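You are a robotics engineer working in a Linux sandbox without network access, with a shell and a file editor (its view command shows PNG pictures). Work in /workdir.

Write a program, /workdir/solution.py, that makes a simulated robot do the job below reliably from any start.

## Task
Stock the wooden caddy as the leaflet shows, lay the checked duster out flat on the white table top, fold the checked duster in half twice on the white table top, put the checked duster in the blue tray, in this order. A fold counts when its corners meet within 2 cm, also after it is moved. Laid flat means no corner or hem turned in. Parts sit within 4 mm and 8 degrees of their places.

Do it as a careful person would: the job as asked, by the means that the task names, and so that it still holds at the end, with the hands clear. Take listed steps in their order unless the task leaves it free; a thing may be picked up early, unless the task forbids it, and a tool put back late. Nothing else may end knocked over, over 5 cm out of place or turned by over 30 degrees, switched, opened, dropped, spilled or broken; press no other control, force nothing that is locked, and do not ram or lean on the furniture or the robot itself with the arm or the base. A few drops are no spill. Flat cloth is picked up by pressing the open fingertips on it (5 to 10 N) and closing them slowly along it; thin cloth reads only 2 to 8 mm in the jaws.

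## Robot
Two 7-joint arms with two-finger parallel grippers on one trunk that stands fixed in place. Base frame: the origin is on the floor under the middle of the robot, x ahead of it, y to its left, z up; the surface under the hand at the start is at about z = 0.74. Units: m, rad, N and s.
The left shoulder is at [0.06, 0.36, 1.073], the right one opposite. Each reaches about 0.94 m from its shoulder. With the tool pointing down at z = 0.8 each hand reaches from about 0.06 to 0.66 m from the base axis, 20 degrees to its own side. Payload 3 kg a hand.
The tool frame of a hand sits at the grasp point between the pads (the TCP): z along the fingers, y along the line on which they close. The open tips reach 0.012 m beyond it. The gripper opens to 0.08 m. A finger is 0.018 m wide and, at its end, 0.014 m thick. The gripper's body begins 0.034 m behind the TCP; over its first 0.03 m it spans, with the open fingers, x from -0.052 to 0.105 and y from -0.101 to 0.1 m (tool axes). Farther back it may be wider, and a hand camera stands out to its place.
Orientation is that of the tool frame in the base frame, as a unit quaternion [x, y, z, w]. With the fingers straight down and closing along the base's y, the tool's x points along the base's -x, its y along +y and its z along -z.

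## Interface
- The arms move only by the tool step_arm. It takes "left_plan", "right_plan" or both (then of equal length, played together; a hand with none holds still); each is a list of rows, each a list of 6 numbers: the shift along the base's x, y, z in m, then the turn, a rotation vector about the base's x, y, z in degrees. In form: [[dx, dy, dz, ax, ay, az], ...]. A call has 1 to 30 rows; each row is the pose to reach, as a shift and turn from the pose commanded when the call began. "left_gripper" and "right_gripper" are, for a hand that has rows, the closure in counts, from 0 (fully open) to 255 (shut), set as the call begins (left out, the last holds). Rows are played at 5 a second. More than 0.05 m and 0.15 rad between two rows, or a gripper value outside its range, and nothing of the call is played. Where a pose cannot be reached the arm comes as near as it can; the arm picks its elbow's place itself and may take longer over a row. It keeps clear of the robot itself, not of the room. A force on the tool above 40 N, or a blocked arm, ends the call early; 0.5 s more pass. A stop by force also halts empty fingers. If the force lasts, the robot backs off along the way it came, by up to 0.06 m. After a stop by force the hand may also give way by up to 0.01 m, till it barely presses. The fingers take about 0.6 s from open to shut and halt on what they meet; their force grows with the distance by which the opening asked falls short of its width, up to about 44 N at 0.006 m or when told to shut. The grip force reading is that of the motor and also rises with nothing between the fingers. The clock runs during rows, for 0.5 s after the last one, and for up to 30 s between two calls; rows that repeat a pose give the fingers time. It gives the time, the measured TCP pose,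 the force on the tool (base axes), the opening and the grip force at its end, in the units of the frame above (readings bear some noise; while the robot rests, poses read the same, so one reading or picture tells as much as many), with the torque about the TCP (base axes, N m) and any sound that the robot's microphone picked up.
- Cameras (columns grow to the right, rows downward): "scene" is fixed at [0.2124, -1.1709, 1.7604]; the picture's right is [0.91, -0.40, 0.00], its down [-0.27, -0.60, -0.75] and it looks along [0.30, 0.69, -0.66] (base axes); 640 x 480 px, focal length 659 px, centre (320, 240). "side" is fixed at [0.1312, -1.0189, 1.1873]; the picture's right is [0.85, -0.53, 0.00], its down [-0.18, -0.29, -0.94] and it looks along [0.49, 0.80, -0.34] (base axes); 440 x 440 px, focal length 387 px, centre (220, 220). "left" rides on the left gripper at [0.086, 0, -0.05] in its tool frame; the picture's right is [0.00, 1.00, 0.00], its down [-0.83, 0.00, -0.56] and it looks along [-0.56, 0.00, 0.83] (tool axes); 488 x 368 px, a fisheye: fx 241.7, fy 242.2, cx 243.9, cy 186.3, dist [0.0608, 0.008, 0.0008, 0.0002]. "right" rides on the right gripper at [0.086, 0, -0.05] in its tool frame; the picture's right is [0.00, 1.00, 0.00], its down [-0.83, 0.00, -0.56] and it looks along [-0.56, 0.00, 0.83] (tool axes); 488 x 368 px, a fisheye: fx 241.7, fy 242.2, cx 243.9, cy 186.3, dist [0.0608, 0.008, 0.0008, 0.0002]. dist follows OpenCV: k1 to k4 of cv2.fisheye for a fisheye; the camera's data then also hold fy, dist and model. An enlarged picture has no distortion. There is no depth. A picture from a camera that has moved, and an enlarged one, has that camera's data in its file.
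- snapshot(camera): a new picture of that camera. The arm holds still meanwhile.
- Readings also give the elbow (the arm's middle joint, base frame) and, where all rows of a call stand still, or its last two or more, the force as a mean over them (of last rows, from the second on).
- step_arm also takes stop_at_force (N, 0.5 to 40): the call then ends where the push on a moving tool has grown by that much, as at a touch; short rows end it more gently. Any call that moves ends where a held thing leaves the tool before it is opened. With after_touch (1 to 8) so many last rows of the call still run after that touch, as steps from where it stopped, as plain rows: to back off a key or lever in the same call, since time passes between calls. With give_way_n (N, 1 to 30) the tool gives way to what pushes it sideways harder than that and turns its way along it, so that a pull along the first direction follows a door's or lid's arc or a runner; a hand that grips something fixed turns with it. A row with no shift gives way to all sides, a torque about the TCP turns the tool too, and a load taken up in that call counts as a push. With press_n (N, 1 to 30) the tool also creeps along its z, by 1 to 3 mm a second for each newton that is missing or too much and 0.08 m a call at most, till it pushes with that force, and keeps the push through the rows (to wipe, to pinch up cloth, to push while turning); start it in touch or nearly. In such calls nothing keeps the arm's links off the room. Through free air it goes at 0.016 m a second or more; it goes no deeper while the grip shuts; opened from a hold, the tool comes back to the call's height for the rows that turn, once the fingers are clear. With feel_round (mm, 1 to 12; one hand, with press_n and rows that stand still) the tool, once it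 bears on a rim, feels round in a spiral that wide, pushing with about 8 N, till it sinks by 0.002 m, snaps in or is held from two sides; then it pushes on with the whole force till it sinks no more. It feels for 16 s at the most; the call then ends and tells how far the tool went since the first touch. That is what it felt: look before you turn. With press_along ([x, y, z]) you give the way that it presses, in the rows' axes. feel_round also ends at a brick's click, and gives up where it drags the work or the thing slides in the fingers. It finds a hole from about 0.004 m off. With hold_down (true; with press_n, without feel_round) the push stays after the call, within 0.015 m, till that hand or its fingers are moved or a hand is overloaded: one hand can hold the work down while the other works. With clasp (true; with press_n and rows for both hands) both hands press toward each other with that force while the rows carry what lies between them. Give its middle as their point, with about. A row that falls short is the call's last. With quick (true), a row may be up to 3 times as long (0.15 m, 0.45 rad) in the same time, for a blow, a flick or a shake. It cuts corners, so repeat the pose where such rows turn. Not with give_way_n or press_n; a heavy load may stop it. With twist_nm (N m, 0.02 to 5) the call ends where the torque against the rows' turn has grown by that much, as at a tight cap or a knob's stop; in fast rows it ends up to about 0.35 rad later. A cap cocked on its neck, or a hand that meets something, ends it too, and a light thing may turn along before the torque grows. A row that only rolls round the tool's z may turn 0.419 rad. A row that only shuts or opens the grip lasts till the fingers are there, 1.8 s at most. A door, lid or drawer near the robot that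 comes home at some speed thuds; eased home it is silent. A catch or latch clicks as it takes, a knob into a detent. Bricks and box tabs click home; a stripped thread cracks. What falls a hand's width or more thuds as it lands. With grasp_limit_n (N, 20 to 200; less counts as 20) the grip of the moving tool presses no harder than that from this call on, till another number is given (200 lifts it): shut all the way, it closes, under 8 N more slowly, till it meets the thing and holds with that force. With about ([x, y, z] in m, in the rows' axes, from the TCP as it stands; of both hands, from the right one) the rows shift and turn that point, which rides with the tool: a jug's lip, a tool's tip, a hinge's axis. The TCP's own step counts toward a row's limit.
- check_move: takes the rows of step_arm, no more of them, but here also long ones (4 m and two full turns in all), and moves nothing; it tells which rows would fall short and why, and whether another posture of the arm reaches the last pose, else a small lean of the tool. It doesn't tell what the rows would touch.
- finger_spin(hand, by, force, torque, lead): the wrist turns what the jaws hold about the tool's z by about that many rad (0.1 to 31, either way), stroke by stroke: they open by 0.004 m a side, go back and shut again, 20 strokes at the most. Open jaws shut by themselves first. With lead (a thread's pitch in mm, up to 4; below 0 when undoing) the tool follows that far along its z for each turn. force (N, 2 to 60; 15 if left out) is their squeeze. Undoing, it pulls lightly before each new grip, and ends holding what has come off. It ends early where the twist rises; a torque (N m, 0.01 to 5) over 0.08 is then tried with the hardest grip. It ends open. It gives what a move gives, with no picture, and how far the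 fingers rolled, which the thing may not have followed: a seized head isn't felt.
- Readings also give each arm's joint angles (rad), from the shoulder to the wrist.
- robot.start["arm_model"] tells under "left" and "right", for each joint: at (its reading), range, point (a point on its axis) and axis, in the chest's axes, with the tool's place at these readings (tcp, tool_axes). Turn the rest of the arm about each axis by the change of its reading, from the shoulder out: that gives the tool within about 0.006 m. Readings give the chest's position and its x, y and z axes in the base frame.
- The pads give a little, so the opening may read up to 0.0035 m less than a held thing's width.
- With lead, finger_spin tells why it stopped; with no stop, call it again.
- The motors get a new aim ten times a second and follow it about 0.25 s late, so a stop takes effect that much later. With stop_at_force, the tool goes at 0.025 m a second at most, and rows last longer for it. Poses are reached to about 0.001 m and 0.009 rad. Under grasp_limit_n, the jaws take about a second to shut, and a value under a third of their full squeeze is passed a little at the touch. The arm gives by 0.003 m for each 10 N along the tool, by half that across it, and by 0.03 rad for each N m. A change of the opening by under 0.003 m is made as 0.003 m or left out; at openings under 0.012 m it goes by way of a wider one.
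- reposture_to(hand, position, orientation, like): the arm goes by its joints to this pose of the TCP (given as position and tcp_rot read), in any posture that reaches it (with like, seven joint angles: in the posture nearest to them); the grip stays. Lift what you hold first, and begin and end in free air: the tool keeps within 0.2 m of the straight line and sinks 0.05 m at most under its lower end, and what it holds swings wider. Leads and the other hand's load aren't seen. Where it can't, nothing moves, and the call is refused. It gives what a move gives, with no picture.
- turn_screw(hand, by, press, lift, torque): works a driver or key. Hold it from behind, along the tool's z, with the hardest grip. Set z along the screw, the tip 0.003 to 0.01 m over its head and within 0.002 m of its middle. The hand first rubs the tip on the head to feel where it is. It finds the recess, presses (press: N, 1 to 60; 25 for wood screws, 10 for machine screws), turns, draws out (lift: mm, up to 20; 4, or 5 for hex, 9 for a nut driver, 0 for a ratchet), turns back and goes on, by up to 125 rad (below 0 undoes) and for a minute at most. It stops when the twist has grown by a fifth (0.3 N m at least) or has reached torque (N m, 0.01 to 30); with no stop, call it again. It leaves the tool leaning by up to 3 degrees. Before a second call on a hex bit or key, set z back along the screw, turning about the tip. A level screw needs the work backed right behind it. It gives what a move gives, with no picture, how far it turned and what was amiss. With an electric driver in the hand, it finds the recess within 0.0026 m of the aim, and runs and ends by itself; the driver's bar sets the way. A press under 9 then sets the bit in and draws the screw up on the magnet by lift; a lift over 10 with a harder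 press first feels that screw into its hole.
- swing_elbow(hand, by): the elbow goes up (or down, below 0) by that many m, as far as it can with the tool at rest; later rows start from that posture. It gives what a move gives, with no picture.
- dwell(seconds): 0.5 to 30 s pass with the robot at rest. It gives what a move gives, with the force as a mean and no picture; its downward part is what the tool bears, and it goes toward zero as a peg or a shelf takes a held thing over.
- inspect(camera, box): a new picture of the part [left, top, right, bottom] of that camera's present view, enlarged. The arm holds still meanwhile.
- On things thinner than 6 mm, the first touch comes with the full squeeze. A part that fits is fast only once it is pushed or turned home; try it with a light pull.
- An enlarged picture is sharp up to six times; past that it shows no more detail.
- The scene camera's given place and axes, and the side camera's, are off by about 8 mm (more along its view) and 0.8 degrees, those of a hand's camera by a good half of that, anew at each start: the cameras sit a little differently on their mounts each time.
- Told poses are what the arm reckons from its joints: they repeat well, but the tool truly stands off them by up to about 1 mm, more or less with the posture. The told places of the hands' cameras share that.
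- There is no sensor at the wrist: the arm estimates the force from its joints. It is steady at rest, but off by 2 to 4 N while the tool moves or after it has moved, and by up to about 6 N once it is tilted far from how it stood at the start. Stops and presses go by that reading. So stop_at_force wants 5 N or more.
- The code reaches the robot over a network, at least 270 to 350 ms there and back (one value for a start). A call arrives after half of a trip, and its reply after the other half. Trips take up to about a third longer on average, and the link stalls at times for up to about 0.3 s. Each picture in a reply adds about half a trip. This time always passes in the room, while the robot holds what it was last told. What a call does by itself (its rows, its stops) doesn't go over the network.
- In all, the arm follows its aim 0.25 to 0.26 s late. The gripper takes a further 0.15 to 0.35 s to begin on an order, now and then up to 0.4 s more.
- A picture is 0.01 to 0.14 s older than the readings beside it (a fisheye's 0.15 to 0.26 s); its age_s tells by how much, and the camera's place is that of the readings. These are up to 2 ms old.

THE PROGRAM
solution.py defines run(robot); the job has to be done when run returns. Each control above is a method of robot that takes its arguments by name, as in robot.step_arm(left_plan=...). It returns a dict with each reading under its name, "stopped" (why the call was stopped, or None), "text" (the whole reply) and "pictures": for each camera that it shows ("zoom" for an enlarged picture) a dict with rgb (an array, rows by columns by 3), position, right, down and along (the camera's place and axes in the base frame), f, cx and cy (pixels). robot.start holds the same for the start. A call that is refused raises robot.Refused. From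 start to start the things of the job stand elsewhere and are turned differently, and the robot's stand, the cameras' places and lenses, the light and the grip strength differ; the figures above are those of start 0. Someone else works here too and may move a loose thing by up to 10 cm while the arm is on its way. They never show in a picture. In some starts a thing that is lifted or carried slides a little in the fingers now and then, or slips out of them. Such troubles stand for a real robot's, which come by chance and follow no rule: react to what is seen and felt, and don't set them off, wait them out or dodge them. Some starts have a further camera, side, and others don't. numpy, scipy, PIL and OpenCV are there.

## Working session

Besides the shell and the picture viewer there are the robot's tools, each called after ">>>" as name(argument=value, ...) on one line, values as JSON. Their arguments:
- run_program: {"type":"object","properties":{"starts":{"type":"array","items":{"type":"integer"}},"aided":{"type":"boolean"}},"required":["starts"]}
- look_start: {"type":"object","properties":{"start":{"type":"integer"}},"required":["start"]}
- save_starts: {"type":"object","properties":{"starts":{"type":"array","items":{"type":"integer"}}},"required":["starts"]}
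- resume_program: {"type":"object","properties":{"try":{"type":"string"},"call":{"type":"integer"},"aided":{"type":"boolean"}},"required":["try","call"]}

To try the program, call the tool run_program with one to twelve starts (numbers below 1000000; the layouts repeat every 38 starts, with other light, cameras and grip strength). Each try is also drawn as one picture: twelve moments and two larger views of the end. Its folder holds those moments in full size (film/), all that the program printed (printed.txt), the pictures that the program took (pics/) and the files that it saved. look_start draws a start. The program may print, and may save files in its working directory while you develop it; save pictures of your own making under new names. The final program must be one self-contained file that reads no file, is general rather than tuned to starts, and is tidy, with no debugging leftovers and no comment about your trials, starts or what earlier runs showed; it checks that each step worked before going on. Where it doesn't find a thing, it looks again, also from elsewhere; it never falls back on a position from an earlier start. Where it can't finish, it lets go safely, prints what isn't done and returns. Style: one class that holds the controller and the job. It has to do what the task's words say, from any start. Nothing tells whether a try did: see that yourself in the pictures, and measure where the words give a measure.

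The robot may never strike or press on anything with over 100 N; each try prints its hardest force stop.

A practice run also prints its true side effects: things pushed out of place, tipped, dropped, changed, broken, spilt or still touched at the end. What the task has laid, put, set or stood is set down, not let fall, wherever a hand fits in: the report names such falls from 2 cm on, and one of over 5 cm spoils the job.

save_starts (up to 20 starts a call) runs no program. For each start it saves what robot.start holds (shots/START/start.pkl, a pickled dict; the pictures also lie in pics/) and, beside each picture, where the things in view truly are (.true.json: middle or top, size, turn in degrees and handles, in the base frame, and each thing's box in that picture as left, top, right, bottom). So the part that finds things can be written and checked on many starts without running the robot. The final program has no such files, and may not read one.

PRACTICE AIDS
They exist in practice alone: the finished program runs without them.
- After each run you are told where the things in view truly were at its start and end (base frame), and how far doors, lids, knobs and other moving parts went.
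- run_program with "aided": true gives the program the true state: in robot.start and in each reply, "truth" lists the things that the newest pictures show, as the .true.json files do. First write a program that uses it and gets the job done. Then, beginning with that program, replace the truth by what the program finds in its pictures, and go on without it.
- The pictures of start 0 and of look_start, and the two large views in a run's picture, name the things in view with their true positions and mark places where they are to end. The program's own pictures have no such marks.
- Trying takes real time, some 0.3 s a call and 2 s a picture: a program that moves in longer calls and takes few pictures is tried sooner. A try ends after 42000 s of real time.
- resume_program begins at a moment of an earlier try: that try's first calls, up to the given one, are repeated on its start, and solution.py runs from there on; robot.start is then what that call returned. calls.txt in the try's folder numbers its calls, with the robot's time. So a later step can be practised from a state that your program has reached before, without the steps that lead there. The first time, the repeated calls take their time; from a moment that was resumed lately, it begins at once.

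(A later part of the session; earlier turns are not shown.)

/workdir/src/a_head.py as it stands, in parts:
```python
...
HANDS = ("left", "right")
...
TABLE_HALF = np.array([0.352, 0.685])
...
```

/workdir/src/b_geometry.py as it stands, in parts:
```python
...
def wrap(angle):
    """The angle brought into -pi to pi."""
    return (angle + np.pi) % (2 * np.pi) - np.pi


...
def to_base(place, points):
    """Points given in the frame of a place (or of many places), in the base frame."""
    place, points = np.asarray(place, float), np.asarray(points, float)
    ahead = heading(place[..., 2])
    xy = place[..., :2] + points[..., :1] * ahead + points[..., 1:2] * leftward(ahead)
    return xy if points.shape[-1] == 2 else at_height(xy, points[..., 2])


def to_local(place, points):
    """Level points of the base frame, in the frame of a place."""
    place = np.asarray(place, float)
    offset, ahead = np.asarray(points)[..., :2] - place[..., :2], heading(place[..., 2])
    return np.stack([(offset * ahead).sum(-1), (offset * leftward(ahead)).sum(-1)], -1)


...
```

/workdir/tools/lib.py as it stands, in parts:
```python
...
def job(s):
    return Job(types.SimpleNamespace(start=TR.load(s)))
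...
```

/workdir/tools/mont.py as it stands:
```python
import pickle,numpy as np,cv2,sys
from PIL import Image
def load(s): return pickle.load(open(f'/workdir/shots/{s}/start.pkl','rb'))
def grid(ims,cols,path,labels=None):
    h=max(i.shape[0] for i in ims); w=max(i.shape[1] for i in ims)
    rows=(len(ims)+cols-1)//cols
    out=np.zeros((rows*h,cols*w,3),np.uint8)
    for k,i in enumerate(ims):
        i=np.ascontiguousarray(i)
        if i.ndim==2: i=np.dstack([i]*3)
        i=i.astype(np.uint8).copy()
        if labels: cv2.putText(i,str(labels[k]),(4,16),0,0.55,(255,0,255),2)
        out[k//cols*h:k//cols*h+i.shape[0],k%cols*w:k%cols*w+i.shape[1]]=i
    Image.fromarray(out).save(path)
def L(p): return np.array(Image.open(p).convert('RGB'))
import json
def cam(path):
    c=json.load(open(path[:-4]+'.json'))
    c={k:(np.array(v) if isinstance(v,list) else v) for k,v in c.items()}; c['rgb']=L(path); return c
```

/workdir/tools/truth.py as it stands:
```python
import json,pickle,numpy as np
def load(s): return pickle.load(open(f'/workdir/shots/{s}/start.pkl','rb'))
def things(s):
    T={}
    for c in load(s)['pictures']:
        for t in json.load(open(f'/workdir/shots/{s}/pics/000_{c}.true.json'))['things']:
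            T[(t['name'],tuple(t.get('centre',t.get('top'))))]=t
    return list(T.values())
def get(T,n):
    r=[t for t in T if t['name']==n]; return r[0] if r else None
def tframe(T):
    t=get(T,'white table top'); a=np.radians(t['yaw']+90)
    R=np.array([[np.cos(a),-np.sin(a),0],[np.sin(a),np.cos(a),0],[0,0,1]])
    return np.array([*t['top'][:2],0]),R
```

```bash
cd /workdir && cat src/i_flat.py src/g_look.py; echo ------; cat dev/hook.py; echo -----; cat dev/g0.py dev/g1.py; cut -c1-300 dev/states.py; echo ----; cat dev/f5.py dev/f7.py; cat /tmp/t.py
```

```text
    # ------------------------------------------------------------ laying the duster flat

    def trail(self, tips, span):
        """Lift the duster by one tip, so that it untwists, and trail it out on the table."""
        grips = [(np.array([*to_base(tip[:3], [-0.04, 0.0, tip[2]]), PINCH_Z + 0.01]), {hand: np.zeros(3)}, {"on": 0.7 * rank})
                 for rank, tip in enumerate(tips[:3]) for hand in HANDS]
        _, plan, end = self.plan_lay(grips, LONGEST_HANG, 0.14, span, (LONGEST_HANG, 0.05, 0.02))
        print("  act tr")
        self.pinch(plan, span, 8)
        self.follow(plan, 2, 6, 0.03, settle=6)
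        self.follow(plan, 6, -1, 0.025)
        self.duster = to_base(end, [-0.2, 0.0])
        self.let_go(plan, TIP_SPAN)

    def plan_spread(self, hold, span):
        """Plan to lay the duster out from a hold. A whole hem is let go beyond the edge, where it cannot turn in."""
        grips = []
        for way, back in itertools.product((1, -1), (False, True)):
            place, grip = self.ridge_grip(*hold.spots[::way])
            if back:
                place[2], grip = wrap(place[2] + np.pi), {hand: -pinch for hand, pinch in grip.items()}
            grips.append((place, grip, {"out": 0.0, "in": 5.0, "on": 7.0} if hold.opened else {"in": 0.0, "on": 2.0}))
        width = max(length(hold.spots[0] - hold.spots[1]) + 2 * INSET, 2 * DUSTER_HALF[1])
        return self.plan_lay(grips, hold.hang, width, span, (0.08, 0.04, 0.012))

    def pull_taut(self, plan, station, end):
        """Draw the hands apart till the cloth between them is taut, and widen the rest of their plan to match."""
        across = unit(self.aim["left"][:2, 3] - self.aim["right"][:2, 3])
        shifts = {}
        for hand in HANDS:
            arm = self.aim[hand][:2, 3] - self.arms[hand]["points"][0, :2]
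            shifts[hand] = 0.06 * SIDE[hand] * across
            shifts[hand] *= length(arm + shifts[hand]) < max(0.72, length(arm) + 0.005)
        if self.nudge(shifts, 0.005, stop_at_force=5):
            self.nudge({hand: -0.006 * SIDE[hand] * across for hand in HANDS})
        self.check_hold(HANDS)
        print("  taut %.3f" % length(self.aim["left"][:2, 3] - self.aim["right"][:2, 3]))
        balls, choices = self.gripper_balls(TIP_SPAN), []
        for aside in np.arange(-0.08, 0.09, 0.02):
            paths = {hand: [shifted(pose, 0.0, (self.aim[hand] - way["path"][station])[:2, 3] + aside * leftward(heading(end[2])))
                            for pose in way["path"]] for hand, way in plan.items()}
            centres = np.array([transform(pose, balls[:, :3]) for path in paths.values() for pose in path[station:]])
            choices.append((min((gap(self.obstacles(), centres) - balls[:, 3]).min(), 0.01) - 0.01 * abs(aside), paths))
        for hand, path in max(choices, key=lambda choice: choice[0])[1].items():
            plan[hand]["path"] = path

    def spread(self, hold, plan, end, span):
        """Lift the duster with both hands as planned, pull it taut between them and draw it out on the table."""
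        print("  act %s%.1f" % ("W" if hold.opened else "H", hold.merit), end)
        self.pinch(plan, span, 8)
        self.follow(plan, 2, 6, 0.03, settle=2)
        self.pull_taut(plan, 5, end)
        self.note_hang()
        self.follow(plan, 6, -3, 0.02)
        self.follow(plan, -3, -1, 0.01)
        self.duster = to_base(end, [-hold.hang / 2, 0.0])
        self.let_go(plan, TIP_SPAN)

    def plan_slide(self, outline):
        """If the duster hangs open over the table's edge, a plan to press on its far corners and slide it in."""
        depths, widths = (to_local(self.table, outline) + [TABLE_HALF[0], 0.0]).T
        for back in (0.06, 0.035, 0.1, 0.14) if depths.min() < 0.006 and depths.max() > 0.13 else ():
            across = widths[np.abs(depths.max() - back - depths) < 0.02]
            if np.ptp(across) > 0.29:
                tracks, full = [], 2 * DUSTER_HALF[int(np.ptp(across) > 0.34)]
                for side in (1, -1):
                    along = (across.min() + across.max()) / 2 + side * max(np.ptp(across) / 2 - 0.045, 0.125)
                    shift = np.clip(full + EDGE_GAP - depths[np.abs(widths - along) < 0.02].max(), 0.02, 0.1)
                    rows = np.array([[0.0, 0.0, 0.0], [shift, 0.004 * side, 0.0]]) + [depths.max() - back - TABLE_HALF[0], along, self.table[2]]
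                    tracks.append(np.c_[to_base(self.table, rows), [PINCH_Z + 0.008] * 2])
                plan = self.plan_pinches(dict(zip(HANDS, tracks)), SLIDE_SPAN, pressed=(0, 1))
                if plan and self.free_room(outline + shift * heading(self.table[2]), 1).min() > 0.005:
                    return plan
        return None

    def slide(self, plan):
        """Press the fingertips on the duster and slide it as planned."""
        print("  act sl")
        self.come_down(plan, SLIDE_SPAN)
        self.bear_down(plan, 8, shifts={hand: (way["path"][2] - way["path"][1])[:2, 3] for hand, way in plan.items()})
        self.ease_off(plan, 8)
        self.withdraw(plan)

    def open_up(self, outline, marks, held, misses, chance):
        """Lift the duster and lay it down more open. What hung free the last time is better than the spots held.

        chance tells how much of the choice is left to the dice. After misses the jaws open wider, a little aside.
        """
        def doubt(spots):
            return sum(length(spots - spot).min() < 0.07 for spot in held) ** 2 + chance * self.dice.random()

        best, most, span = None, 0.3, RETRY_SPANS[misses % len(RETRY_SPANS)]
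        aside = self.dice.uniform(-0.006, 0.006, (2, 2)) * min(misses, 2)
        holds = [hold._replace(merit=hold.merit - 0.16 * (doubt(hold.spots) - chance / 2), spots=hold.spots + aside)
                 for hold in holds_of(self.duster_view, outline, marks, self.table) if not self.folded]
        print("  holds", *["%.2f%s" % (hold.merit, "W" * int(hold.opened)) for hold in holds])
        for hold in sorted(holds, key=lambda hold: -hold.merit):
            if hold.merit > most + 0.1:
                with suppress(RuntimeError):
                    cost, *how = self.plan_spread(hold, span)
                    if hold.merit - 0.08 * cost > most:
                        best, most = (hold, *how), hold.merit - 0.08 * cost
        if best is not None:
            self.spread(*best, span)
        else:
            tips = sorted(tips_of(outline), key=lambda tip: tip[3] + doubt(tip[:2]) - 10 * length(tip[:2] - self.duster))
            self.trail(tips, FULL_OPEN if self.folded else span)
        self.folded = False

    def lay_flat(self):
        """Open the duster up till it lies flat. Gives its corners."""
        held, misses = [], 0
        for attempt in range(self.rounds):
            outline = self.see_duster()
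            marks, inward = hem_marks(self.duster_view, outline), misses < 2 and self.plan_slide(outline)
            if not inward and lies_flat(outline, marks, 0.0005 * max(attempt - 8, 0)):
                print("  flat True")
                return corners_of(outline, DUSTER_HALF)
            try:
                if inward:
                    self.slide(inward)
                else:
                    self.open_up(outline, marks, held, misses, 2 * misses + 0.2 * attempt)
                held, misses = [pose[:2, 3] for pose in self.aim.values() if pose[2, 3] < CARRY_Z + HOVER and not inward], 0
            except RuntimeError as trouble:
                print(f"Trouble in laying the duster out: {trouble}")
                self.put_down()
                misses += 1
        raise RuntimeError("it would not lie flat")


    # ------------------------------------------------------------ seeing the duster

    def duster_outline(self, views):
        """The duster's outline (anticlockwise, a point every 2 mm) in views, and whether the last shows it whole."""
        raster = level_grid(self.table, 0.8, 0.002, TABLE_Z + 0.002)
        layers = []
        for view in views:
            caddy = covered(view, [hull_of_block(block(self.caddy, BOARD_HALF, POST_Z))])
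            layer = sample(view, raster, np.where(caddy | self.on_leaflet(view), np.float32("nan"), redness(view["image"])))
            layer[unit(view["frame"][:3, 3] - raster)[..., 2] < 0.55] = np.nan
            layers.append(layer - np.nanpercentile(layer[within(self.table, TABLE_HALF, raster) & (layer > -0.1)], 35))
        red = np.fmin.reduce(layers)
        checks = cv2.morphologyEx(np.uint8(red > 0.09), cv2.MORPH_OPEN, disc(1))
        border = largest_patch(checks, 12)
        if len(border[0]) < 130:
            return None, False
        return evenly(raster[border][:, :2], 0.002), not ndimage.maximum_filter(np.isnan(layers[-1]), 11)[border].any()

    @staticmethod
    def sharpen(view, outline):
        """An outline drawn anew from an enlarged view, in which even the cream checks are warmer than the table."""
        raster = level_grid(outline.mean(0), 0.36, 0.0015, TABLE_Z + 0.002)
        red, green, blue = np.moveaxis(np.log(sample(view, raster, cv2.GaussianBlur(view["image"], (0, 0), 1.2)) + 8), -1, 0)
        inside = cv2.fillPoly(np.zeros(red.shape, np.uint8), [np.int32((outline - raster[0, 0, :2]) / 0.0015)], 1)
        near, tones = cv2.dilate(inside, disc(13)) > 0, np.nan_to_num(np.dstack([red - blue, -green]))
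        tones -= np.median(tones[~near & (red > 4.4)], 0)
        bare = np.float32(~near & (np.abs(tones) < [0.08, 0.4]).all(-1))[..., None].repeat(2, -1)
        tones -= cv2.GaussianBlur(tones * bare, (0, 0), 12) / (cv2.GaussianBlur(bare, (0, 0), 12) + 1e-3)
        warmth, shade = np.moveaxis(tones, -1, 0)
        warm = warmth > np.maximum(0.3 * cv2.dilate(warmth, disc(3)), np.maximum(0.35 * shade, 0.035))
        cloth = cv2.morphologyEx(np.uint8(np.where(np.isnan(red), inside, near & warm)), cv2.MORPH_OPEN, disc(1))
        return evenly(raster[largest_patch(cloth, 8)][:, :2], 0.002)

    def see_duster(self):
        """The duster's outline, seen from above where it last lay or, failing that, sought over the whole table."""
        views, outline = [], None
        for turn, beyond in ((0.0, 0.04), (0.0, 0.07), (-0.8, 0.04), (0.8, 0.0), (-1.4, 0.07)):
            yaw = self.table[2] + turn
            view = self.look_at(self.duster + beyond * heading(yaw), 0.47, slant=0.15 + 2 * beyond, yaw=yaw)
            views += [] if view is None else [view]
            outline, whole = self.duster_outline(views) if views else (None, False)
            if outline is None:
                outline, whole = self.duster_outline(self.survey(0.05 * turn))[0], False
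            if outline is not None:
                self.duster = (outline.min(0) + outline.max(0)) / 2
            if whole:
                views = [self.enlarge(view, at_height(self.duster, TABLE_Z), length(outline - self.duster).max() + 0.02)]
                outline = self.sharpen(views[0], outline)
                break
        if outline is None:
            raise RuntimeError("the duster was not found")
        self.note_duster(views, outline)
        self.duster_view = views[-1]
        return outline
------
import sys, time, pickle, traceback
def setup(robot):
    sys.stdout=open('log.txt','w',buffering=1); np.set_printoptions(precision=4,suppress=True,linewidth=200)
    job=Job(robot); job.t0=time.time(); job.ncall=0; job.truth={}
    order=job.order
    def logged(control,**a):
        r=order(control,**a); job.ncall+=1
        for t in r.get('truth') or []:
            o=job.truth.get(t['name']); job.truth[t['name']]=t
            if o and 'centre' in t and 'tape' not in t['name'] and length(np.subtract(o['centre'],t['centre']))>0.012 and max(o['centre'][2],t['centre'][2])<(0.8 if 'leaf' not in t['name'] else 2): print('  MOVED',t['name'],o['centre'],t['centre'],o.get('yaw'),t.get('yaw'),'tilt',t.get('tilt'))
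        if r.get('truth'): job.truths=r['truth']
        H=[h for h in HANDS if h+'_plan' in a or a.get('hand')==h]
        print('#%d %.1f/%.0f'%(job.ncall,job.readings['t'],time.time()-job.t0),control[:4],a.get('camera',''),*[f"{h[0]} n{len(a.get(h+'_plan',[]))} p{job.readings[h+'_position']} f{job.readings[h+'_contact_force']} w{job.opening(h)}" for h in H],
              'dq %.2f'%np.abs(job.joints(a['hand'])-a['like']).max() if 'like' in a else '',*[k for k in a if k in('press_n','stop_at_force','feel_round')],r.get('stopped') or '')
        return r
    job.order=logged
    def note_held(view,held,step):
        c=transform(view['tool']@held,[0,0,step.shape.height/2]); T=[t for t in getattr(job,'truths',[]) if step.shape.name in t['name'] and step.colour in t['name']]
        if T:
            t=min(T,key=lambda t:length(t['centre']-c)); d=(t['centre']-c)@(view['tool']@held)[:3,:3]
            if length(d)>0.003 or t['tilt']>3:
                print('  SLID',d*1000,t['tilt']); job.saved.setdefault('slid',[]).append((view,held,step[0],step[1][0],t))
    def note_trouble(step):
        job.order('snapshot',camera='scene')
        print('  TRUTH',[(t['centre'],t['tilt']) for t in getattr(job,'truths',[]) if step.shape.name in t['name'] and step.colour in t['name']])
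    def note_stray(views,step,spot):
        T=[t for t in getattr(job,'truths',[]) if step.shape.name in t['name'] and step.colour in t['name']]
        print('  STRAY TRUTH',[(t['centre'],t['tilt']) for t in T]); job.nstray=getattr(job,'nstray',0)+1
        dump('stray%d'%job.nstray,dict(views=views,step=STOCK.index(step),spot=spot,truth=T,state=state(job),wide=getattr(job,'wide',None)))
    spots=job.stray_spots
    def stray_spots(views,colour): job.wide=views; return spots(views,colour)
    job.stray_spots=stray_spots
    def note_duster(views,outline):
        job.ndust=getattr(job,'ndust',0)+1; d=job.truth.get('checked duster')
        if d: D=np.array(d['own_corners']); print('  DUSTER',job.ndust,D[:,:2].tolist(),'adj',np.round(length(D-np.roll(D,-1,0))*1000),d['top_z'],d['lies_open'])
        dump('dust%02d'%job.ndust,dict(views=[{k:v for k,v in w.items() if k!='whole'} for w in views],outline=outline,truth=d,state=state(job),call=job.ncall))
    def note_fold(tag,plan):
        if not job.truth: return
        if tag!='start': job.order('inspect',camera='right',box=[174,178,314,318])
        D=np.array(job.truth['checked duster']['own_corners']); l,r=[plan[h]['path'][1][:3,3] if tag=='start' else job.pose(h)[:3,3] for h in HANDS]
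        X=np.c_[to_local([*(l+r)[:2]/2,bearing(-leftward((l-r)[:2]))],D),D[:,2]-l[2]]*1000
        if tag=='start':
            job.pairs=sorted([(i,j%4) for i in range(4) for j in(i-1,i+1) if X[i,0]>0>X[j%4,0]],key=lambda p:X[p[0],1]); job.line='  FOLD s%d p%d'%(job.span*1000,job.press)
        job.line+=' | %s '%tag[0]+' '.join('%d,%d'%(length(X[j,::2])-length(X[i,::2]),X[j,1]-X[i,1]) for i,j in job.pairs)+(' w%d,%d'%tuple(round(1000*job.opening(h)) for h in HANDS) if tag=='pinch' else '')
        if tag=='end': print(job.line,'max %d'%(1000*spread(D)))
    job.note_fold=note_fold; job.span,job.press=0.07,10; job.rounds=10
    job.note_duster=note_duster; job.note_hang=job.note_action=lambda:None
    job.note_stray=note_stray; job.note_held=note_held; job.note_trouble=note_trouble
    return job
def pack(x):
    if isinstance(x,dict): return {k:(v.astype(np.float16) if k in('image','whole') else pack(v)) for k,v in x.items()}
    if isinstance(x,(list,tuple)): return [pack(v) for v in x]
    return x
def dump(name,x): pickle.dump(pack(x),open(name+'.pkl','wb'))
def state(j):
    d={k:getattr(j,k,None) for k in ('table','tray','leaflet','caddy','heap','duster','home','mount','gains','rest','arms')}
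    d['loose']=[(p.colour,p.shape.name,p.spot,p.axis) for p in j.loose]; d['seated']=[STOCK.index(p) for p in j.seated]; return d
def restore(j,d):
    SH={s.name:s for s in (SPOOL,POT,ROLL)}
    for k,v in d.items(): setattr(j,k,v)
    j.loose=[Part(c,SH[n],np.array(s),np.array(a)) for c,n,s,a in d['loose']]; j.seated=[STOCK[i] for i in d['seated']]
def resume(robot):
    import base64
    st=robot.start
    if 'left_position' not in st: st=dict(st,**robot.dwell(seconds=0.5))
    S=pickle.loads(base64.b64decode(STATES)); key=min(S,key=lambda k:np.abs(np.r_[st['left_position'],st['right_position']]-k).sum())
    Job.arm_model=lambda s,h:S[key]['arms'][h]
    class R:
        start=st
        def __getattr__(s,k): return getattr(robot,k)
    job=setup(R()); restore(job,S[key]); return job
def duster(job,cam='scene'):
    job.order('snapshot',camera=cam); d=job.truth['checked duster']; print('   duster',d['own_corners'],d['top_z'],d['lies_open']); return np.array(d['own_corners'])
def spread(C): return length(C[:,None]-C).max()
def layers(job,yaw,tag):
    job.order('snapshot',camera='scene'); d=job.truth['checked duster']; D=np.array(d['own_corners']); R=np.c_[to_local([*D.mean(0)[:2],yaw],D),D[:,2]-D[:,2].mean()]
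    print('  L',tag,np.round(R*1000).astype(int).tolist(),'adj',np.round(length(D-np.roll(D,-1,0))*1000),'max %.0f'%(1000*spread(D)),d['top_z'],d['lies_open']); return D
def watch(job,zoom=None):
    order=job.order
    def watched(control,**a):
        r=order(control,**a)
        if control=='step_arm':
            l,q=job.pose('left')[:3,3],job.pose('right')[:3,3]
            if zoom:
                for h in HANDS: order('inspect',camera=h,box=zoom)
            else: order('snapshot',camera='scene')
            d=job.truth['checked duster']; D=np.array(d['own_corners'])
            print('  W%d'%job.ncall,np.round(np.c_[to_local([*(l+q)[:2]/2,bearing(-leftward((l-q)[:2]))],D),D[:,2]-l[2]]*1000).astype(int).tolist(),d['top_z'],'z%.3f'%l[2],[job.opening(h) for h in HANDS])
        return r
    job.order=watched
def shot(job,size=0.25,cams=('scene',)):
    c=np.mean([job.pose(h)[:3,3] for h in HANDS if job.pose(h)[2,3]<1.0 or job.opening(h)<0.02] or [at_height(job.duster,0.8)],0)-[0,0,0.05]
    for cam in cams:
        if cam not in job.saved: job.saved[cam]=job.look(cam)
        v=job.saved[cam]; half=size*v['focal'][0]/length(c-v['frame'][:3,3])
        Job.order(job,'inspect',camera=cam,box=np.round(np.clip(project(v,c)+[[-half],[half]],0,v['image'].shape[1::-1])).astype(int).ravel().tolist())
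def film(job,size=0.22,cams=('scene',)):
    order=job.order
    def filmed(control,**a):
        r=order(control,**a)
        if control=='step_arm': shot(job,size,cams)
        return r
    job.order=filmed
def TC(job): return np.array(job.truth['checked duster']['own_corners'])
def ACW(job):
    D=TC(job)[:,:2]; return D if leftward(D[1]-D[0])@(D[2]-D[1])>0 else D[::-1]
def close(job,p,yaw,h=0.2,slant=0.8,r=0.1):
    v=job.look_at(np.array(p[:2]),h,slant=slant,yaw=yaw)
    if v is not None: job.enlarge(v,at_height(p[:2],TABLE_Z),r)
-----
def quad(job,half=(0.157,0.1035)):
    C=corners_of(job.see_duster(),np.array(half)); L=to_local(job.table,C); return np.roll(C,-np.argmin(L[:,0]-L[:,1]),0)   # near left, near right, far right, far left
def peek(job,F,tag,hands=HANDS,box=(154,140,334,320)):
    for h in hands: job.order('inspect',camera=h,box=list(box))
    D=TC(job); X=np.c_[to_local(F,D),D[:,2]-TABLE_Z]*1000
    print('  P',tag,np.round(X).astype(int).tolist(),'max %.0f'%(1000*spread(D)),*['%s %s w%.1f'%(h[0],np.round(np.r_[to_local(F,job.pose(h)[:3,3]),job.pose(h)[2,3]-PINCH_Z]*1000),job.opening(h)*1000) for h in HANDS])
def carry_fold(job,C,d=0.031,span=0.048,ins=(0.014,0.03),press=8,lean=0.0,apex=0.85):
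    # frame F: origin at the near right corner, x toward the near left corner
    L=length(C[0]-C[1]); W=length(C[1]-C[2]); F=np.array([*C[1],bearing(C[0]-C[1])]); plans=[]
    prof=np.array([(d,0.007),(d+0.005,0.02),(L/2-0.02,apex*(L/2-d)),(L-0.13,0.07),(L-0.08,0.02)])
    T=[np.c_[to_base(F,np.c_[prof[:,0],[-v]*len(prof)]),[F[2]+np.pi/2]*len(prof),PINCH_Z+prof[:,1]] for v in (ins[0],W-ins[1])]
    plan=job.cheapest([job.plan_pinches(dict(zip(HANDS,T[::w])),span) for w in (1,-1)])
    job.come_down(plan,span); peek(job,F,'down'); job.bear_down(plan,press,0.0); job.ease_off(plan,press); peek(job,F,'pinched')
    job.follow(plan,2,4,0.015); peek(job,F,'apex')
    job.follow(plan,4,6,0.015); peek(job,F,'over')
    return plan,F
def lip(j,depth,along,z,tilt,flip,w):
    P=tool_pose([0,0,0],j.table[2]+flip*np.pi/2,tilt*heading(j.table[2])); up=P[:3,1]*np.sign(P[:2,1]@heading(j.table[2]))
    return rigid(P[:3,:3],at_height(to_base(j.table,[depth-TABLE_HALF[0],along]),TABLE_Z+z)-0.012*P[:3,2]+w/2*up)
def EDGE(job): return np.array([*to_base(job.table,[-TABLE_HALF[0],0]),job.table[2]])
def swivel(job,C,along,over=0.02,press=8,turn=1):
    c=C.mean(0); yaw=bearing(C[3]+C[2]-C[1]-C[0]); L=length(C[0]+C[3]-C[1]-C[2])/2
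    goal=to_base(EDGE(job),[L/2-over,along]); t=np.linspace(0,1,9)[:,None]
    rows=np.c_[c+(goal-c)*t+0.055*abs(turn)*np.sin(np.pi*t)**0.6*heading(job.table[2]),yaw+(job.table[2]+turn*np.pi/2-yaw)*t,[PINCH_Z+0.008]*9]
    plan=job.plan_pinches(tracks_of({h:np.array([0,SIDE[h]*(L/2-0.05),np.pi/2]) for h in HANDS},rows),0.08,pressed=range(9))
    job.come_down(plan,0.08); push={"press_n": press, "press_along": [0, 0, -1]}; job.nudge(dict.fromkeys(plan,(0,0)),settle=4,**push)
    job.move({h:[shifted(p,job.aim[h][2,3]-p[2,3]) for p in w['path'][2:-1]] for h,w in plan.items()},0.012,**push)
    job.ease_off(plan,press); job.withdraw(plan)
def hem_fold(job,C,tilt=0.55,w=0.06,ins=(0.014,0.022),back=-0.3,held=0.02,L=0.314,zend=0.012):
    E=EDGE(job); X=to_local(E,C); P={}
    for h,near,far,i in (('left',X[0],X[3],-ins[1]),('right',X[1],X[2],ins[0])):
        a,b,D=near[1]+i,far[1]+i,far[0]-held
        rows=[(-0.035,a,0.05,tilt,w),(-0.035,a,-0.024,tilt,w),(-0.004,a,-0.024,tilt,w),(-0.004,a,0.002,tilt,w),(-0.003,a,0.002,tilt,0),
              (0.012,a,0.025,tilt,0),(D/2,(a+b)/2,0.42*D,0,0),(D-0.03,b,0.04,back,0),(D,b,zend,back,0)]
        P[h]=[(0,[lip(job,*r[:4],f,r[4]) for r in rows]) for f in (1,-1)]
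    plan=job.cheapest([job.plan(P,w,0.003)]); print({h:p['index'] for h,p in plan.items()},X)
    job.take_up(plan); job.follow(plan,0,3,0.012,opening=w); peek(job,E,'under'); job.follow(plan,3,4,0.008); peek(job,E,'hooked')
    for s in np.linspace(0,1,5)[1:]:
        job.move({h:[rigid(p['path'][3][:3,:3],(1-s)*p['path'][3][:3,3]+s*p['path'][4][:3,3])] for h,p in plan.items()},0.004,opening=w*(1-s),grasp_limit_n=200)
    peek(job,E,'shut'); job.follow(plan,5,7,0.015); peek(job,E,'apex'); job.follow(plan,7,9,0.012); peek(job,E,'over')
    job.set_jaws(plan,0.02); peek(job,E,'open'); job.nudge(dict.fromkeys(plan,(*(0.02*heading(E[2])),0.006))); job.withdraw(plan); peek(job,E,'free')
def edge_fold(job,C,tilt=0.6,w=0.07,span=0.048,inset=0.03,air=0.5,held=0.016,along=-0.1,off=0.0):
    E=EDGE(job); X=to_local(E,C); M=(X[0]+X[1])/2+[0,off]; O=(X[2]+X[3])/2; way=unit(M-O); O=O+inset*way; gapw=O[0]+0.001
    hold=to_base(E,[(O[0]+0.0)/2,(M[1]+O[1])/2,E[2]+np.pi/2]); end=to_base(E,[0.157+EDGE_GAP,along,E[2]]); hang=0.157
    rows=job.lay_track(hold,end,hang,'in',(hang,0.012,0.012)); P={'left':[],'right':[]}
    for f in (1,-1):
        pre=[lip(job,d,M[1],z,tilt,f,o) for d,z,o in ((-0.035,0.06,w),(-0.035,-0.022,w),(-0.008,-0.022,w),(-0.003,0.002,w),(-0.002,0.002,0))]
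        first=lip(job,0,M[1],0,air,f,0); rel=np.linalg.inv(upright(at_height(hold,PINCH_Z-0.002),hold[2]))@first
        P['left'].append((0,pre+[upright(r[[0,1,3]],r[2])@rel for r in rows]))
        first=tool_pose(at_height(to_base(E,O),PINCH_Z),E[2]+(f<0)*np.pi); rel=np.linalg.inv(upright(at_height(hold,PINCH_Z),hold[2]))@first
        P['right'].append((0,[shifted(first,u) for u in (0.08,0.03,0.03,0.03,0.007)]+[upright(r[[0,1,3]],r[2])@rel for r in rows]))
    plan=job.cheapest([job.plan(P,w,0.003)]); print({h:p['index'] for h,p in plan.items()},X.tolist()); Lp={'left':plan['left']}; p=plan['left']['path']
    job.take_up(plan); job.follow(plan,0,2,0.02,opening=w); job.follow(plan,2,3,0.01); peek(job,E,'under',['left']); job.follow(plan,3,4,0.008); peek(job,E,'hooked',['left'])
    for s in np.linspace(0,1,5)[1:]:
        job.move({'left':[rigid(p[3][:3,:3],(1-s)*p[3][:3,3]+s*p[4][:3,3])]},0.004,opening=w*(1-s),grasp_limit_n=200)
    peek(job,E,'shut',['left'])
    job.follow({'right':plan['right']},4,5,0.012,opening=span); job.bear_down(['right'],8,0.0); job.ease_off(['right'],8); peek(job,E,'pinched')
    job.follow(plan,5,9,0.02,settle=4); peek(job,E,'hang'); shot(job,0.18)
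    job.follow(plan,9,None,0.015); peek(job,E,'laid')
    job.set_jaws(plan,0.024); peek(job,E,'open')
    job.nudge({'left':(*(0.02*leftward(heading(E[2]))),0.02),'right':(0,0,0.006)}); job.nudge({'left':(0,0,0.01),'right':0.05*heading(E[2])}); job.withdraw(plan); peek(job,E,'free',['left'])
def run(robot):
    job=resume(robot); job.loose=[]; print(job.table)
    try:
        C=quad(job); E=EDGE(job); swivel(job,C,-0.12,0.157-0.1035+0.019,turn=0); C=quad(job); peek(job,E,'turned',())
        edge_fold(job,C); job.see_duster()
    except Exception: traceback.print_exc(file=sys.stdout)
STATES=b'gASV6RUAAAAAAAB9lChHP9VBIFvAGjdHP+F9v0h/y5JHP/CkP+XJHRVHP+BiTdLxqfxHv6RgqmTC+DhHP/JJUYKpkwx0lH2UKIwFdGFibGWUjBZudW1weS5fY29yZS5tdWx0aWFycmF5lIwMX3JlY29uc3RydWN0lJOUjAVudW1weZSMB25kYXJyYXmUk5RLAIWUQwFilIeUUpQoSwFLA4WUaAeMBWR0eXBllJOUjAJmOJSJiIeUUpQoSwOMATyUTk5OSv////9K/////0sAdJRiiUMYACzMiZo
----
class Enough(BaseException): pass
def run(robot):
    job=setup(robot); note=job.note_duster; job.rounds=20; job.press=8; job.line=''
    def counted(*a):
        note(*a)
        if job.ndust>=24: job.drag_tray=lambda g:None; raise Enough
    job.note_duster=counted
    try:
        job.stock_caddy(); print('STAGE stocked',job.ncall); dump('stocked',state(job))
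        job.tidy_duster()
        for h in HANDS: job.park(h)
    except Enough: pass
    except Exception: traceback.print_exc(file=sys.stdout)
    dump('state',state(job))
def variant(job,C,v):
    ins={0:(0.015,0.034),1:(0.02,0.007),2:(0.02,0.016),3:(0.015,0.034),4:(0.015,0.034)}[v]; keep=job.note_fold
    if v==3:
        def plan_fold(corners,half,opening,insets,goal):
            near,far=sorted(corners.reshape(2,2,2).mean(1),key=heading(job.table[2]).dot); u=unit(far-near); p=stripe_border(job.duster_view,(near+far)/2,u)
            grips=[(np.array([*p,bearing(w*leftward(u)),PINCH_Z+0.007]),{h:np.array([0,0,np.pi/2])},{'in':0.0}) for w in(1,-1) for h in HANDS]
            return job.plan_lay(grips,2*half[1],2*half[0],opening,(2*half[1],0.012,0.012),goal)[1:]
        job.plan_fold=plan_fold; job.note_fold=lambda t,p:t=='hang' and shot(job)
    if v==4:
        def pinch(plan,opening,press):
            job.come_down(plan,opening); job.bear_down(plan,press,0.016); job.ease_off(plan,press); job.set_jaws(plan,0.0,grasp_limit_n=200); job.check_hold(plan)
        job.pinch=pinch
    try: job.fold(C,DUSTER_HALF/2,FULL_OPEN,ins)
    except RuntimeError as e: print('Trouble',e); job.put_down()
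    finally:
        job.note_fold=keep; job.__dict__.pop('pinch',0); job.__dict__.pop('plan_fold',0)
    print('  RESULT',v,job.ndust,'%.0f'%(1000*spread(TC(job))),job.line if v!=3 else '')
def run(robot):
    job=setup(robot); job.rounds=12; job.press=8; job.line=''; job.holds_middle=lambda *a:True; note=job.note_duster
    def timed(*a):
        note(*a)
        if time.time()-job.t0>4200: raise KeyboardInterrupt
    job.note_duster=timed
    v=int(robot.start['pictures']['scene']['rgb'].sum())%5
    try:
        job.get_bearings(); job.heap=[]
        job.see_tray(); job.home=job.tray; job.drag_tray(job.on_table([-0.15], [-0.54], [0.0])[0])
        while time.time()-job.t0<3500:
            C=job.lay_flat()
            try: C=job.fold(C, DUSTER_HALF[::-1] / [1, 2], FOLD_SPAN, (0.02, 0.02))
            except RuntimeError as e: print('Trouble',e); job.put_down(); continue
            variant(job,C,v); v=(v+1)%5
    except BaseException: traceback.print_exc(file=sys.stdout)
    dump('state',state(job))
exec(open('/workdir/tools/lib.py').read()); exec(open('/workdir/dev/g0.py').read())
peek=lambda *a:None
for al in (-0.12,-0.2):
  for tilt in (0.3,0.5,0.6):
    j=truth_job(34); j.loose=[]; j.tray=j.on_table([-0.15],[-0.54],[0.0])[0]
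    j.take_up=lambda p:1/0
    try: edge_fold(j,to_base(EDGE(j),np.array([[-0.02,0.157],[-0.02,-0.157],[0.186,-0.157],[0.186,0.157]])+[0,-0.12]),air=tilt,along=al)
    except Exception as e: print(al,tilt,e)
```

```bash
cd /workdir && sed -n 333,372p src/b_geometry.py; ls tools; cat tools/lib.py; cat tools/f2stat.py; cat tools/zs.py
```

```text
    runs = [list(run) for kind, run in itertools.groupby(np.roll(np.arange(len(outline)), -cut), kinds.item) if kind]
    return [(outline[run], square[[run[0], run[-1]]]) for run in runs]


def share_open(outline):
    """The share of the whole duster that an outline takes in."""
    return cv2.contourArea(np.float32(outline)) / np.prod(2 * DUSTER_HALF)


def holds_of(view, outline, marks, table):
    """Ways to take cloth with two hands, so that it hangs more open: by a hem, the more of it the better, or by tips."""
    holds = []
    opened = share_open(outline) > 0.7 and within(table, TABLE_HALF + 0.002, outline).mean() > 0.9
    for points, square in hems_of(outline, marks):
        run = length(np.diff(points[::5], axis=0)).sum() + 0.014
        overhangs = ~within(table, TABLE_HALF - 0.008, points[[0, -1]])
        whole, square = np.abs(run - 2 * DUSTER_HALF).min() < 0.018 or overhangs.sum() == 1, square | (overhangs > overhangs[::-1])
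        merit, square = 0.3 + 2.5 * run + 0.6 * square.sum() + 0.5 * whole, square & (whole or not square.all())
        spare = length(points[0] - points[-1]) - NARROWEST - INSET * square.sum()
        insets = np.where(square, INSET, min(spare / max(2 - square.sum(), 1), 0.055))
        if spare > 0 and insets.min() > 0.006 and not overhangs.all():
            ends = [way[int(inset / 0.002) - 2:][:16] for way, inset in zip((points, points[::-1]), insets)]
            spots = [end[0] + side * INSET * unit(leftward(end[-1] - end[0])) for end, side in zip(ends, (1, -1))]
            hang = np.interp(run, [0.3, 0.33, 0.34, 0.4], [0.365, 0.365, 0.29, 0.265])
            holds.append(Hold(merit, np.array(spots), hang, opened and run > 0.295))
    for pair in itertools.combinations(tips_of(outline), 2):
        spots = np.array([to_base(tip[:3], [-0.04, 0.0]) for tip in pair])
        aside = (outline - pair[0][:2]) @ unit(leftward(pair[1] - pair[0]))
        span, overlap = length(spots[0] - spots[1]), min(aside.max(), -aside.min())
        if span > NARROWEST + overlap:
            weave = max(abs(stripes_along(view, *np.linspace(pair[0][:2], end, 7)[[1, -2]]))
                        for end in pair[1][:2] + np.outer([-0.05, 0.0, 0.05], leftward(pair[1] - pair[0])))
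            merit = 1.25 + span - 0.2 * (pair[0][3] + pair[1][3]) - 2.5 * overlap + 0.7 * weave
            holds.append(Hold(merit, spots, np.interp(span, [0.27, 0.3, 0.42], [0.36, 0.28, 0.25]), False))
    return holds


def sheet_fit(outline, half):
    """The place at which a rectangle of these half sides covers an outline and runs along most of it."""
    def rate(places, step):
brief.sh
build.sh
chain.py
choose.py
close.sh
corn.py
corn2.py
dry.py
dust.py
edge.py
f2stat.py
fing.py
hem.py
hem2.py
hist.py
last.sh
layouts.py
lib.py
mont.py
outl.py
pz.py
ridge.py
seq.py
show.py
spikes.py
sq.py
states.py
strays.py
sub.py
t4.py
truth.py
use.sh
white.py
why.py
zm.py
zs.py
import sys,glob,types,pickle,time; sys.path.insert(0,'/workdir/tools')
import numpy as np, cv2
import truth as TR
from mont import grid as montage, L
np.set_printoptions(precision=4,suppress=True,linewidth=170)
exec(''.join(open(f).read() for f in sorted(glob.glob('/workdir/src/[a-y]_*.py'))))
def job(s):
    return Job(types.SimpleNamespace(start=TR.load(s)))
def start_views(j): return [j.view_of(p,c) for c,p in j.robot.start['pictures'].items()]
def u8(im): return np.nan_to_num(im).clip(0,255).astype(np.uint8)
def topshow(im): return np.ascontiguousarray(u8(im).swapaxes(0,1)[::-1,::-1])
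def unpack(x):
    if isinstance(x,dict): return {k:(v.astype(np.float32) if k in('image','whole') else unpack(v)) for k,v in x.items()}
    if isinstance(x,(list,tuple)): return [unpack(v) for v in x]
    return x
def undump(p): return unpack(pickle.load(open(p,'rb')))
class Fake:
    """kinematic stand-in for the robot"""
    class Refused(Exception): pass
    def __init__(s,n): s.start=TR.load(n); s.job=None; s.n=0
    def put(s,h,q):
        T=s.job.flange(h,q[None])[0]; return {h+'_position':T[:3,3],h+'_tcp_rot':Rotation.from_matrix(T[:3,:3]).as_quat(),h+'_joint angles':q,'stopped':None,'text':''}
    def reposture_to(s,hand,like,**k): s.n+=1; return s.put(hand,np.array(like))
    def snapshot(s,camera): return {'pictures':{camera:s.start['pictures'][camera]}}
    def step_arm(s,**a):
        r={}
        for h in HANDS:
            if h+'_plan' in a:
                q=s.job.joints(h)[None]; T=s.job.aim[h]
                for row in a[h+'_plan']:
                    q,ok=s.job.solve(h,q,rigid(Rotation.from_rotvec(row[3:],degrees=True).as_matrix()@T[:3,:3],T[:3,3]+row[:3])[None],3)
                r.update(s.put(h,q[0]))
                if h+'_gripper' in a: r[h+'_gripper_width']=max(0.003,0.08*(1-a[h+'_gripper']/255))
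        return r
def fake(n):
    r=Fake(n); r.job=Job(r); return r.job

def recal(j,S,more=()):
    for h in HANDS:
        V,c=S[h]; j.mount[h]=np.eye(4)
        for v in V: j.remount(v)
        j.fit_mount(h,V,j.track_features(V,c))
    for v in [*S['survey'],*more]: j.remount(v)

def truth_job(s):
    j=fake(s); T=TR.things(s); V=start_views(j)
    def pl(n):
        t=TR.get(T,n); return np.array([*t.get('centre',t.get('top'))[:2],np.radians(t['yaw']+90)])
    j.table=pl('white table top'); j.tray=pl('tray'); j.find_leaflet(V)
    for h in HANDS: j.park(h)
    j.caddy=pl('wooden caddy')
    for t in T:
        for sh in (SPOOL,POT,ROLL):
            if sh.name in t['name']: j.loose.append(Part(t['name'].split()[0],sh,at_height(t['centre'],TABLE_Z)))
    j.T=T
    return j
exec(open('/workdir/dev/hook.py').read())
def pic_view(j,f):
    import json
    p=json.load(open(f[:-4]+'.json')); p['rgb']=L(f); cam=f.split('_')[-1][:-4]
    if cam in HANDS:
        told=rigid(np.transpose([p[a] for a in ('right','down','along')]),p['position']); s=j.robot.start; q=s['pictures'][cam]
        t0=rigid(np.transpose([q[a] for a in ('right','down','along')]),q['position']); T=told@np.linalg.inv(t0)@rigid(Rotation.from_quat(s[cam+'_tcp_rot']).as_matrix(),s[cam+'_position'])
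        j.readings[cam+'_position']=T[:3,3]; j.readings[cam+'_tcp_rot']=Rotation.from_matrix(T[:3,:3]).as_quat()
        j.readings[cam+'_joint angles']=j.trace(cam,T[None,None],np.zeros(1))[0][0,0]; j.readings[OTHER[cam]+'_joint angles']=j.rest[OTHER[cam]]
    return j.view_of(p,cam)
def run_job(r,name='state'):
    j=fake(int(r.split('start')[-1])%38); d=pickle.load(open(r+'/%s.pkl'%name,'rb')); restore(j,d.get('state',d)); return j
exec(open('/workdir/tools/lib.py').read())
import re
for r in sorted(sum([glob.glob(a) for a in sys.argv[1:]],[])):
    log=open(r+'/log.txt').read(); D=re.findall(r'  DUSTER (\d+) .* (\S+)\n',log)
    for (a,x),(b,y) in zip(D,D[1:]):
        seg=log.split('  DUSTER %s '%a)[1].split('  DUSTER')[0]
        if 0.46<float(x)<0.55 and 0.2<float(y)<0.32 and '  act' not in seg:
            out=[]
            d0,d=[undump(r+'/dust%02d.pkl'%int(k)) for k in (a,b)]; C0=np.array(d0['truth']['own_corners']); C=np.array(d['truth']['own_corners'])
            P=sorted([(i,(i+1)%4) for i in range(4)],key=lambda p:length(C0[p[0]]-C0[p[1]]))[:2]
            P=[sorted(p,key=lambda k:-C0[k,2]) for p in P]   # outer, inner
            P.sort(key=lambda p:C[p,2].mean())   # lower half first
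            X=np.c_[to_local([*C.mean(0)[:2],d['state']['table'][2]],C),C[:,2]-TABLE_Z]*1000
            s=np.sign(to_local([*C.mean(0)[:2],d['state']['table'][2]],d['outline'].mean(0))[1]); X[:,1]*=s
            w=re.findall(r' w(\S+)',[l for l in seg.split('press_n')[2].split('\n')[1:2]][0])
            print(r[5:],b,'f1',[int(1000*length(C0[p[0]]-C0[p[1]])) for p in P],'w',w,np.round(X[[P[0][0],P[0][1],P[1][1],P[1][0]]]).astype(int).tolist(),'max %.0f'%(1000*length(C[:,None]-C).max()),'2d %.0f'%(1000*length(C[:,None,:2]-C[:,:2]).max()),'adj %.0f'%(1000*length(C-np.roll(C,1,0)).max()))
# zs.py size cols [skip]: all zoom pictures of the last run
exec(open('/workdir/tools/lib.py').read())
import os
r=os.environ.get('R') or sorted(glob.glob('/workdir/runs/*'))[-1]; s=int(sys.argv[1])
F=sorted(glob.glob(r+'/pics/*zoom*.png'),key=lambda f:int(f.split('/')[-1].split('_')[0]))[int(sys.argv[3]) if len(sys.argv)>3 else 0::int(sys.argv[4]) if len(sys.argv)>4 else 1]
montage([cv2.resize(L(f),(s,s),interpolation=cv2.INTER_AREA) for f in F],int(sys.argv[2]),'/workdir/view/a.png')
```

```bash
cd /workdir && python3 tools/f2stat.py 'runs/08[012]*' | cut -c1-170; cat tools/edge.py; python3 - <<'E'
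exec(open('/workdir/tools/lib.py').read())
j=job(0)
for h in HANDS: print(j.arms[h]['low'],j.arms[h]['high'])
for s in range(38):
    T=TR.things(s); t=TR.get(T,'white table top'); tb=np.array([*t.get('centre',t.get('top'))[:2],np.radians(t['yaw']+90)]); E=np.array([*to_base(tb,[-TABLE_HALF[0],0]),tb[2]])
    c=TR.get(T,'wooden caddy'); tr=TR.get(T,'tray')
    print(s,'yaw %.0f'%np.degrees(wrap(tb[2])),'shL',to_local(E,[0.06,0.36]).round(2),'shR',to_local(E,[0.06,-0.36]).round(2),'caddy',to_local(E,c['centre']).round(2),'tray',to_local(E,tr['centre']).round(2))
E
```

```text
080_start26 8 f1 [5, 5] w ['0.0043', '0.004'] [[7, 0, 2], [-10, 9, 1], [2, -3, 4], [0, -6, 6]] max 19 2d 19 adj 19
080_start27 11 f1 [6, 4] w ['0.0046', '0.004'] [[11, -11, 1], [8, -5, 2], [-17, 10, 1], [-3, 6, 8]] max 35 2d 35 adj 30
080_start27 19 f1 [15, 9] w ['0.0037', '0.0042'] [[13, -2, 1], [-19, 23, 1], [3, -13, 2], [4, -7, 1]] max 42 2d 42 adj 41
080_start28 8 f1 [4, 5] w ['0.0042', '0.0038'] [[12, -10, 3], [12, -9, 1], [-27, 16, 1], [3, 2, 5]] max 47 2d 47 adj 47
080_start28 21 f1 [19, 1] w ['0.0042', '0.004'] [[8, -4, 1], [-9, 6, 3], [-1, 0, 2], [2, -2, 3]] max 20 2d 20 adj 20
080_start32 7 f1 [5, 8] w ['0.0041', '0.0041'] [[-3, 4, 1], [-4, 5, 2], [-3, -3, 3], [10, -5, 6]] max 18 2d 17 adj 17
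080_start33 11 f1 [5, 10] w ['0.0043', '0.0047'] [[4, 0, 1], [-13, 8, 4], [4, -3, 5], [5, -6, 13]] max 25 2d 23 adj 20
080_start34 10 f1 [5, 5] w ['0.0051', '0.0035'] [[11, -12, 1], [7, -4, 3], [-15, 12, 1], [-3, 4, 8]] max 36 2d 36 adj 27
080_start35 8 f1 [5, 4] w ['0.005', '0.0036'] [[10, -16, 1], [-8, 2, 1], [-8, 12, 3], [7, 2, 6]] max 34 2d 34 adj 26
080_start35 17 f1 [12, 3] w ['0.0045', '0.0046'] [[3, 3, 1], [-15, 7, 1], [5, -4, 4], [7, -6, 5]] max 26 2d 25 adj 23
081_start38 26 f1 [3, 14] w ['0.0046', '0.0034'] [[7, -8, 1], [7, -3, 3], [0, -4, 5], [-14, 16, 4]] max 32 2d 32 adj 29
081_start40 17 f1 [12, 1] w ['0.0038', '0.0056'] [[14, 1, 1], [-12, 7, 2], [-2, -4, 3], [0, -5, 5]] max 27 2d 27 adj 27
081_start43 33 f1 [46, 8] w ['0.0041', '0.0039'] [[-16, 8, 1], [26, -22, 2], [-5, 1, 2], [-5, 13, 5]] max 52 2d 52 adj 52
081_start44 26 f1 [62, 5] w ['0.0033', '0.0043'] [[22, -41, 4], [-24, 35, 1], [8, 2, 10], [-5, 3, 1]] max 89 2d 89 adj 89
081_start45 18 f1 [3, 11] w ['0.0036', '0.0029'] [[17, -7, 1], [17, -5, 3], [-26, 10, 1], [-8, 2, 3]] max 46 2d 46 adj 46
081_start47 17 f1 [7, 41] w ['0.0031', '0.0047'] [[27, -72, 2], [-38, 75, 1], [44, -84, 2], [-33, 82, 2]] max 183 2d 183 adj 183
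082_start103 8 f1 [19, 7] w ['0.004', '0.004'] [[10, 0, 1], [-8, 11, 1], [-2, -6, 1], [0, -6, 3]] max 21 2d 21 adj 21
082_start110 7 f1 [8, 6] w ['0.0149', '0.017'] [[12, 2, 1], [-8, 9, 1], [-8, 1, 4], [4, -11, 6]] max 24 2d 23 adj 20
082_start110 27 f1 [4, 6] w ['0.004', '0.004'] [[14, -5, 1], [-6, 5, 1], [-13, 8, 2], [5, -9, 6]] max 30 2d 30 adj 25
082_start110 38 f1 [8, 10] w ['0.0028', '0.0037'] [[14, -3, 1], [-4, 2, 2], [-8, 3, 4], [-3, -2, 14]] max 23 2d 23 adj 22
082_start141 18 f1 [5, 5] w ['0.0053', '0.0043'] [[-3, 2, 5], [-19, 9, 2], [10, -4, 5], [11, -6, 4]] max 33 2d 33 adj 32
082_start141 30 f1 [2, 4] w ['0.0032', '0.013'] [[13, -5, 3], [10, -4, 5], [-22, 9, 5], [-1, 0, 6]] max 38 2d 38 adj 35
082_start141 40 f1 [7, 5] w ['0.005', '0.005'] [[6, 0, 1], [-12, 9, 4], [3, -4, 1], [3, -5, 8]] max 21 2d 21 adj 21
082_start148 8 f1 [5, 5] w ['0.0038'] [[-3, 7, 1], [14, 10, 1], [-12, -14, 1], [0, -2, 4]] max 35 2d 35 adj 22
082_start148 22 f1 [6, 21] w ['0.0149', '0.0155'] [[3, -7, 1], [-4, -1, 1], [-8, 4, 9], [9, 4, 23]] max 26 2d 16 adj 25
082_start150 10 f1 [2, 3] w ['0.003'] [[10, 51, 1], [-11, 0, 1], [-14, -14, 1], [15, -36, 4]] max 87 2d 87 adj 87
exec(open('/workdir/tools/lib.py').read())
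def lip(j,depth,along,z,tilt,flip,w):
    # pose whose lower finger's inner tip edge is at depth, along, z
    P=tool_pose([0,0,0],j.table[2]+flip*np.pi/2,tilt*heading(j.table[2])); up=P[:3,1]*np.sign(P[:2,1]@heading(j.table[2]))
    return rigid(P[:3,:3],at_height(to_base(j.table,[depth-TABLE_HALF[0],along]),TABLE_Z+z)-0.012*P[:3,2]+w/2*up)
if __name__=='__main__':
  for s in range(38):
    j=truth_job(s); j.loose=[]; j.seated=list(STOCK); j.tray=j.on_table([-0.15],[-0.54],[0.0])[0]; al=to_local(j.table,j.work_spot())[1]
    e=to_base(j.table,[-TABLE_HALF[0],al]); msg='%d yaw %.0f al %.2f edge %s caddy %s leaf %s'%(s,np.degrees(j.table[2]),al,e.round(2),(to_local(j.table,j.caddy)+[0.352,0]).round(2),(to_local(j.table,j.leaflet)+[0.352,0]).round(2))
    for half in (0.085,0.14):
      msg+=' |'
      for tilt in (0.45,0.6,0.8):
        p=j.plan({h:[(0,[lip(j,-0.03,al+SIDE[h]*half,-0.025,tilt,f,0.07),lip(j,-0.004,al+SIDE[h]*half,-0.025,tilt,f,0.07),lip(j,-0.004,al+SIDE[h]*half,0,tilt,f,0.0),lip(j,2*half+0.11,al+SIDE[h]*half,0.01,-0.3,f,0.0)]) for f in (1,-1)] for h in HANDS},0.07,0.0)
        msg+=' %.1f'%j.cost_of(p) if p else ' -'
    print(msg,flush=True)
[-2.8223 -1.6879 -2.8223  0.1447 -2.8223 -0.536  -3.6077] [2.8223 1.6879 2.8223 2.9969 2.8223 3.0841 2.0369]
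[-2.8223 -1.6879 -2.8223  0.1447 -2.8223 -0.536  -3.6077] [2.8223 1.6879 2.8223 2.9969 2.8223 3.0841 2.0369]Traceback (most recent call last):
  File "<stdin>", line 7, in <module>
KeyError: 'centre'
```

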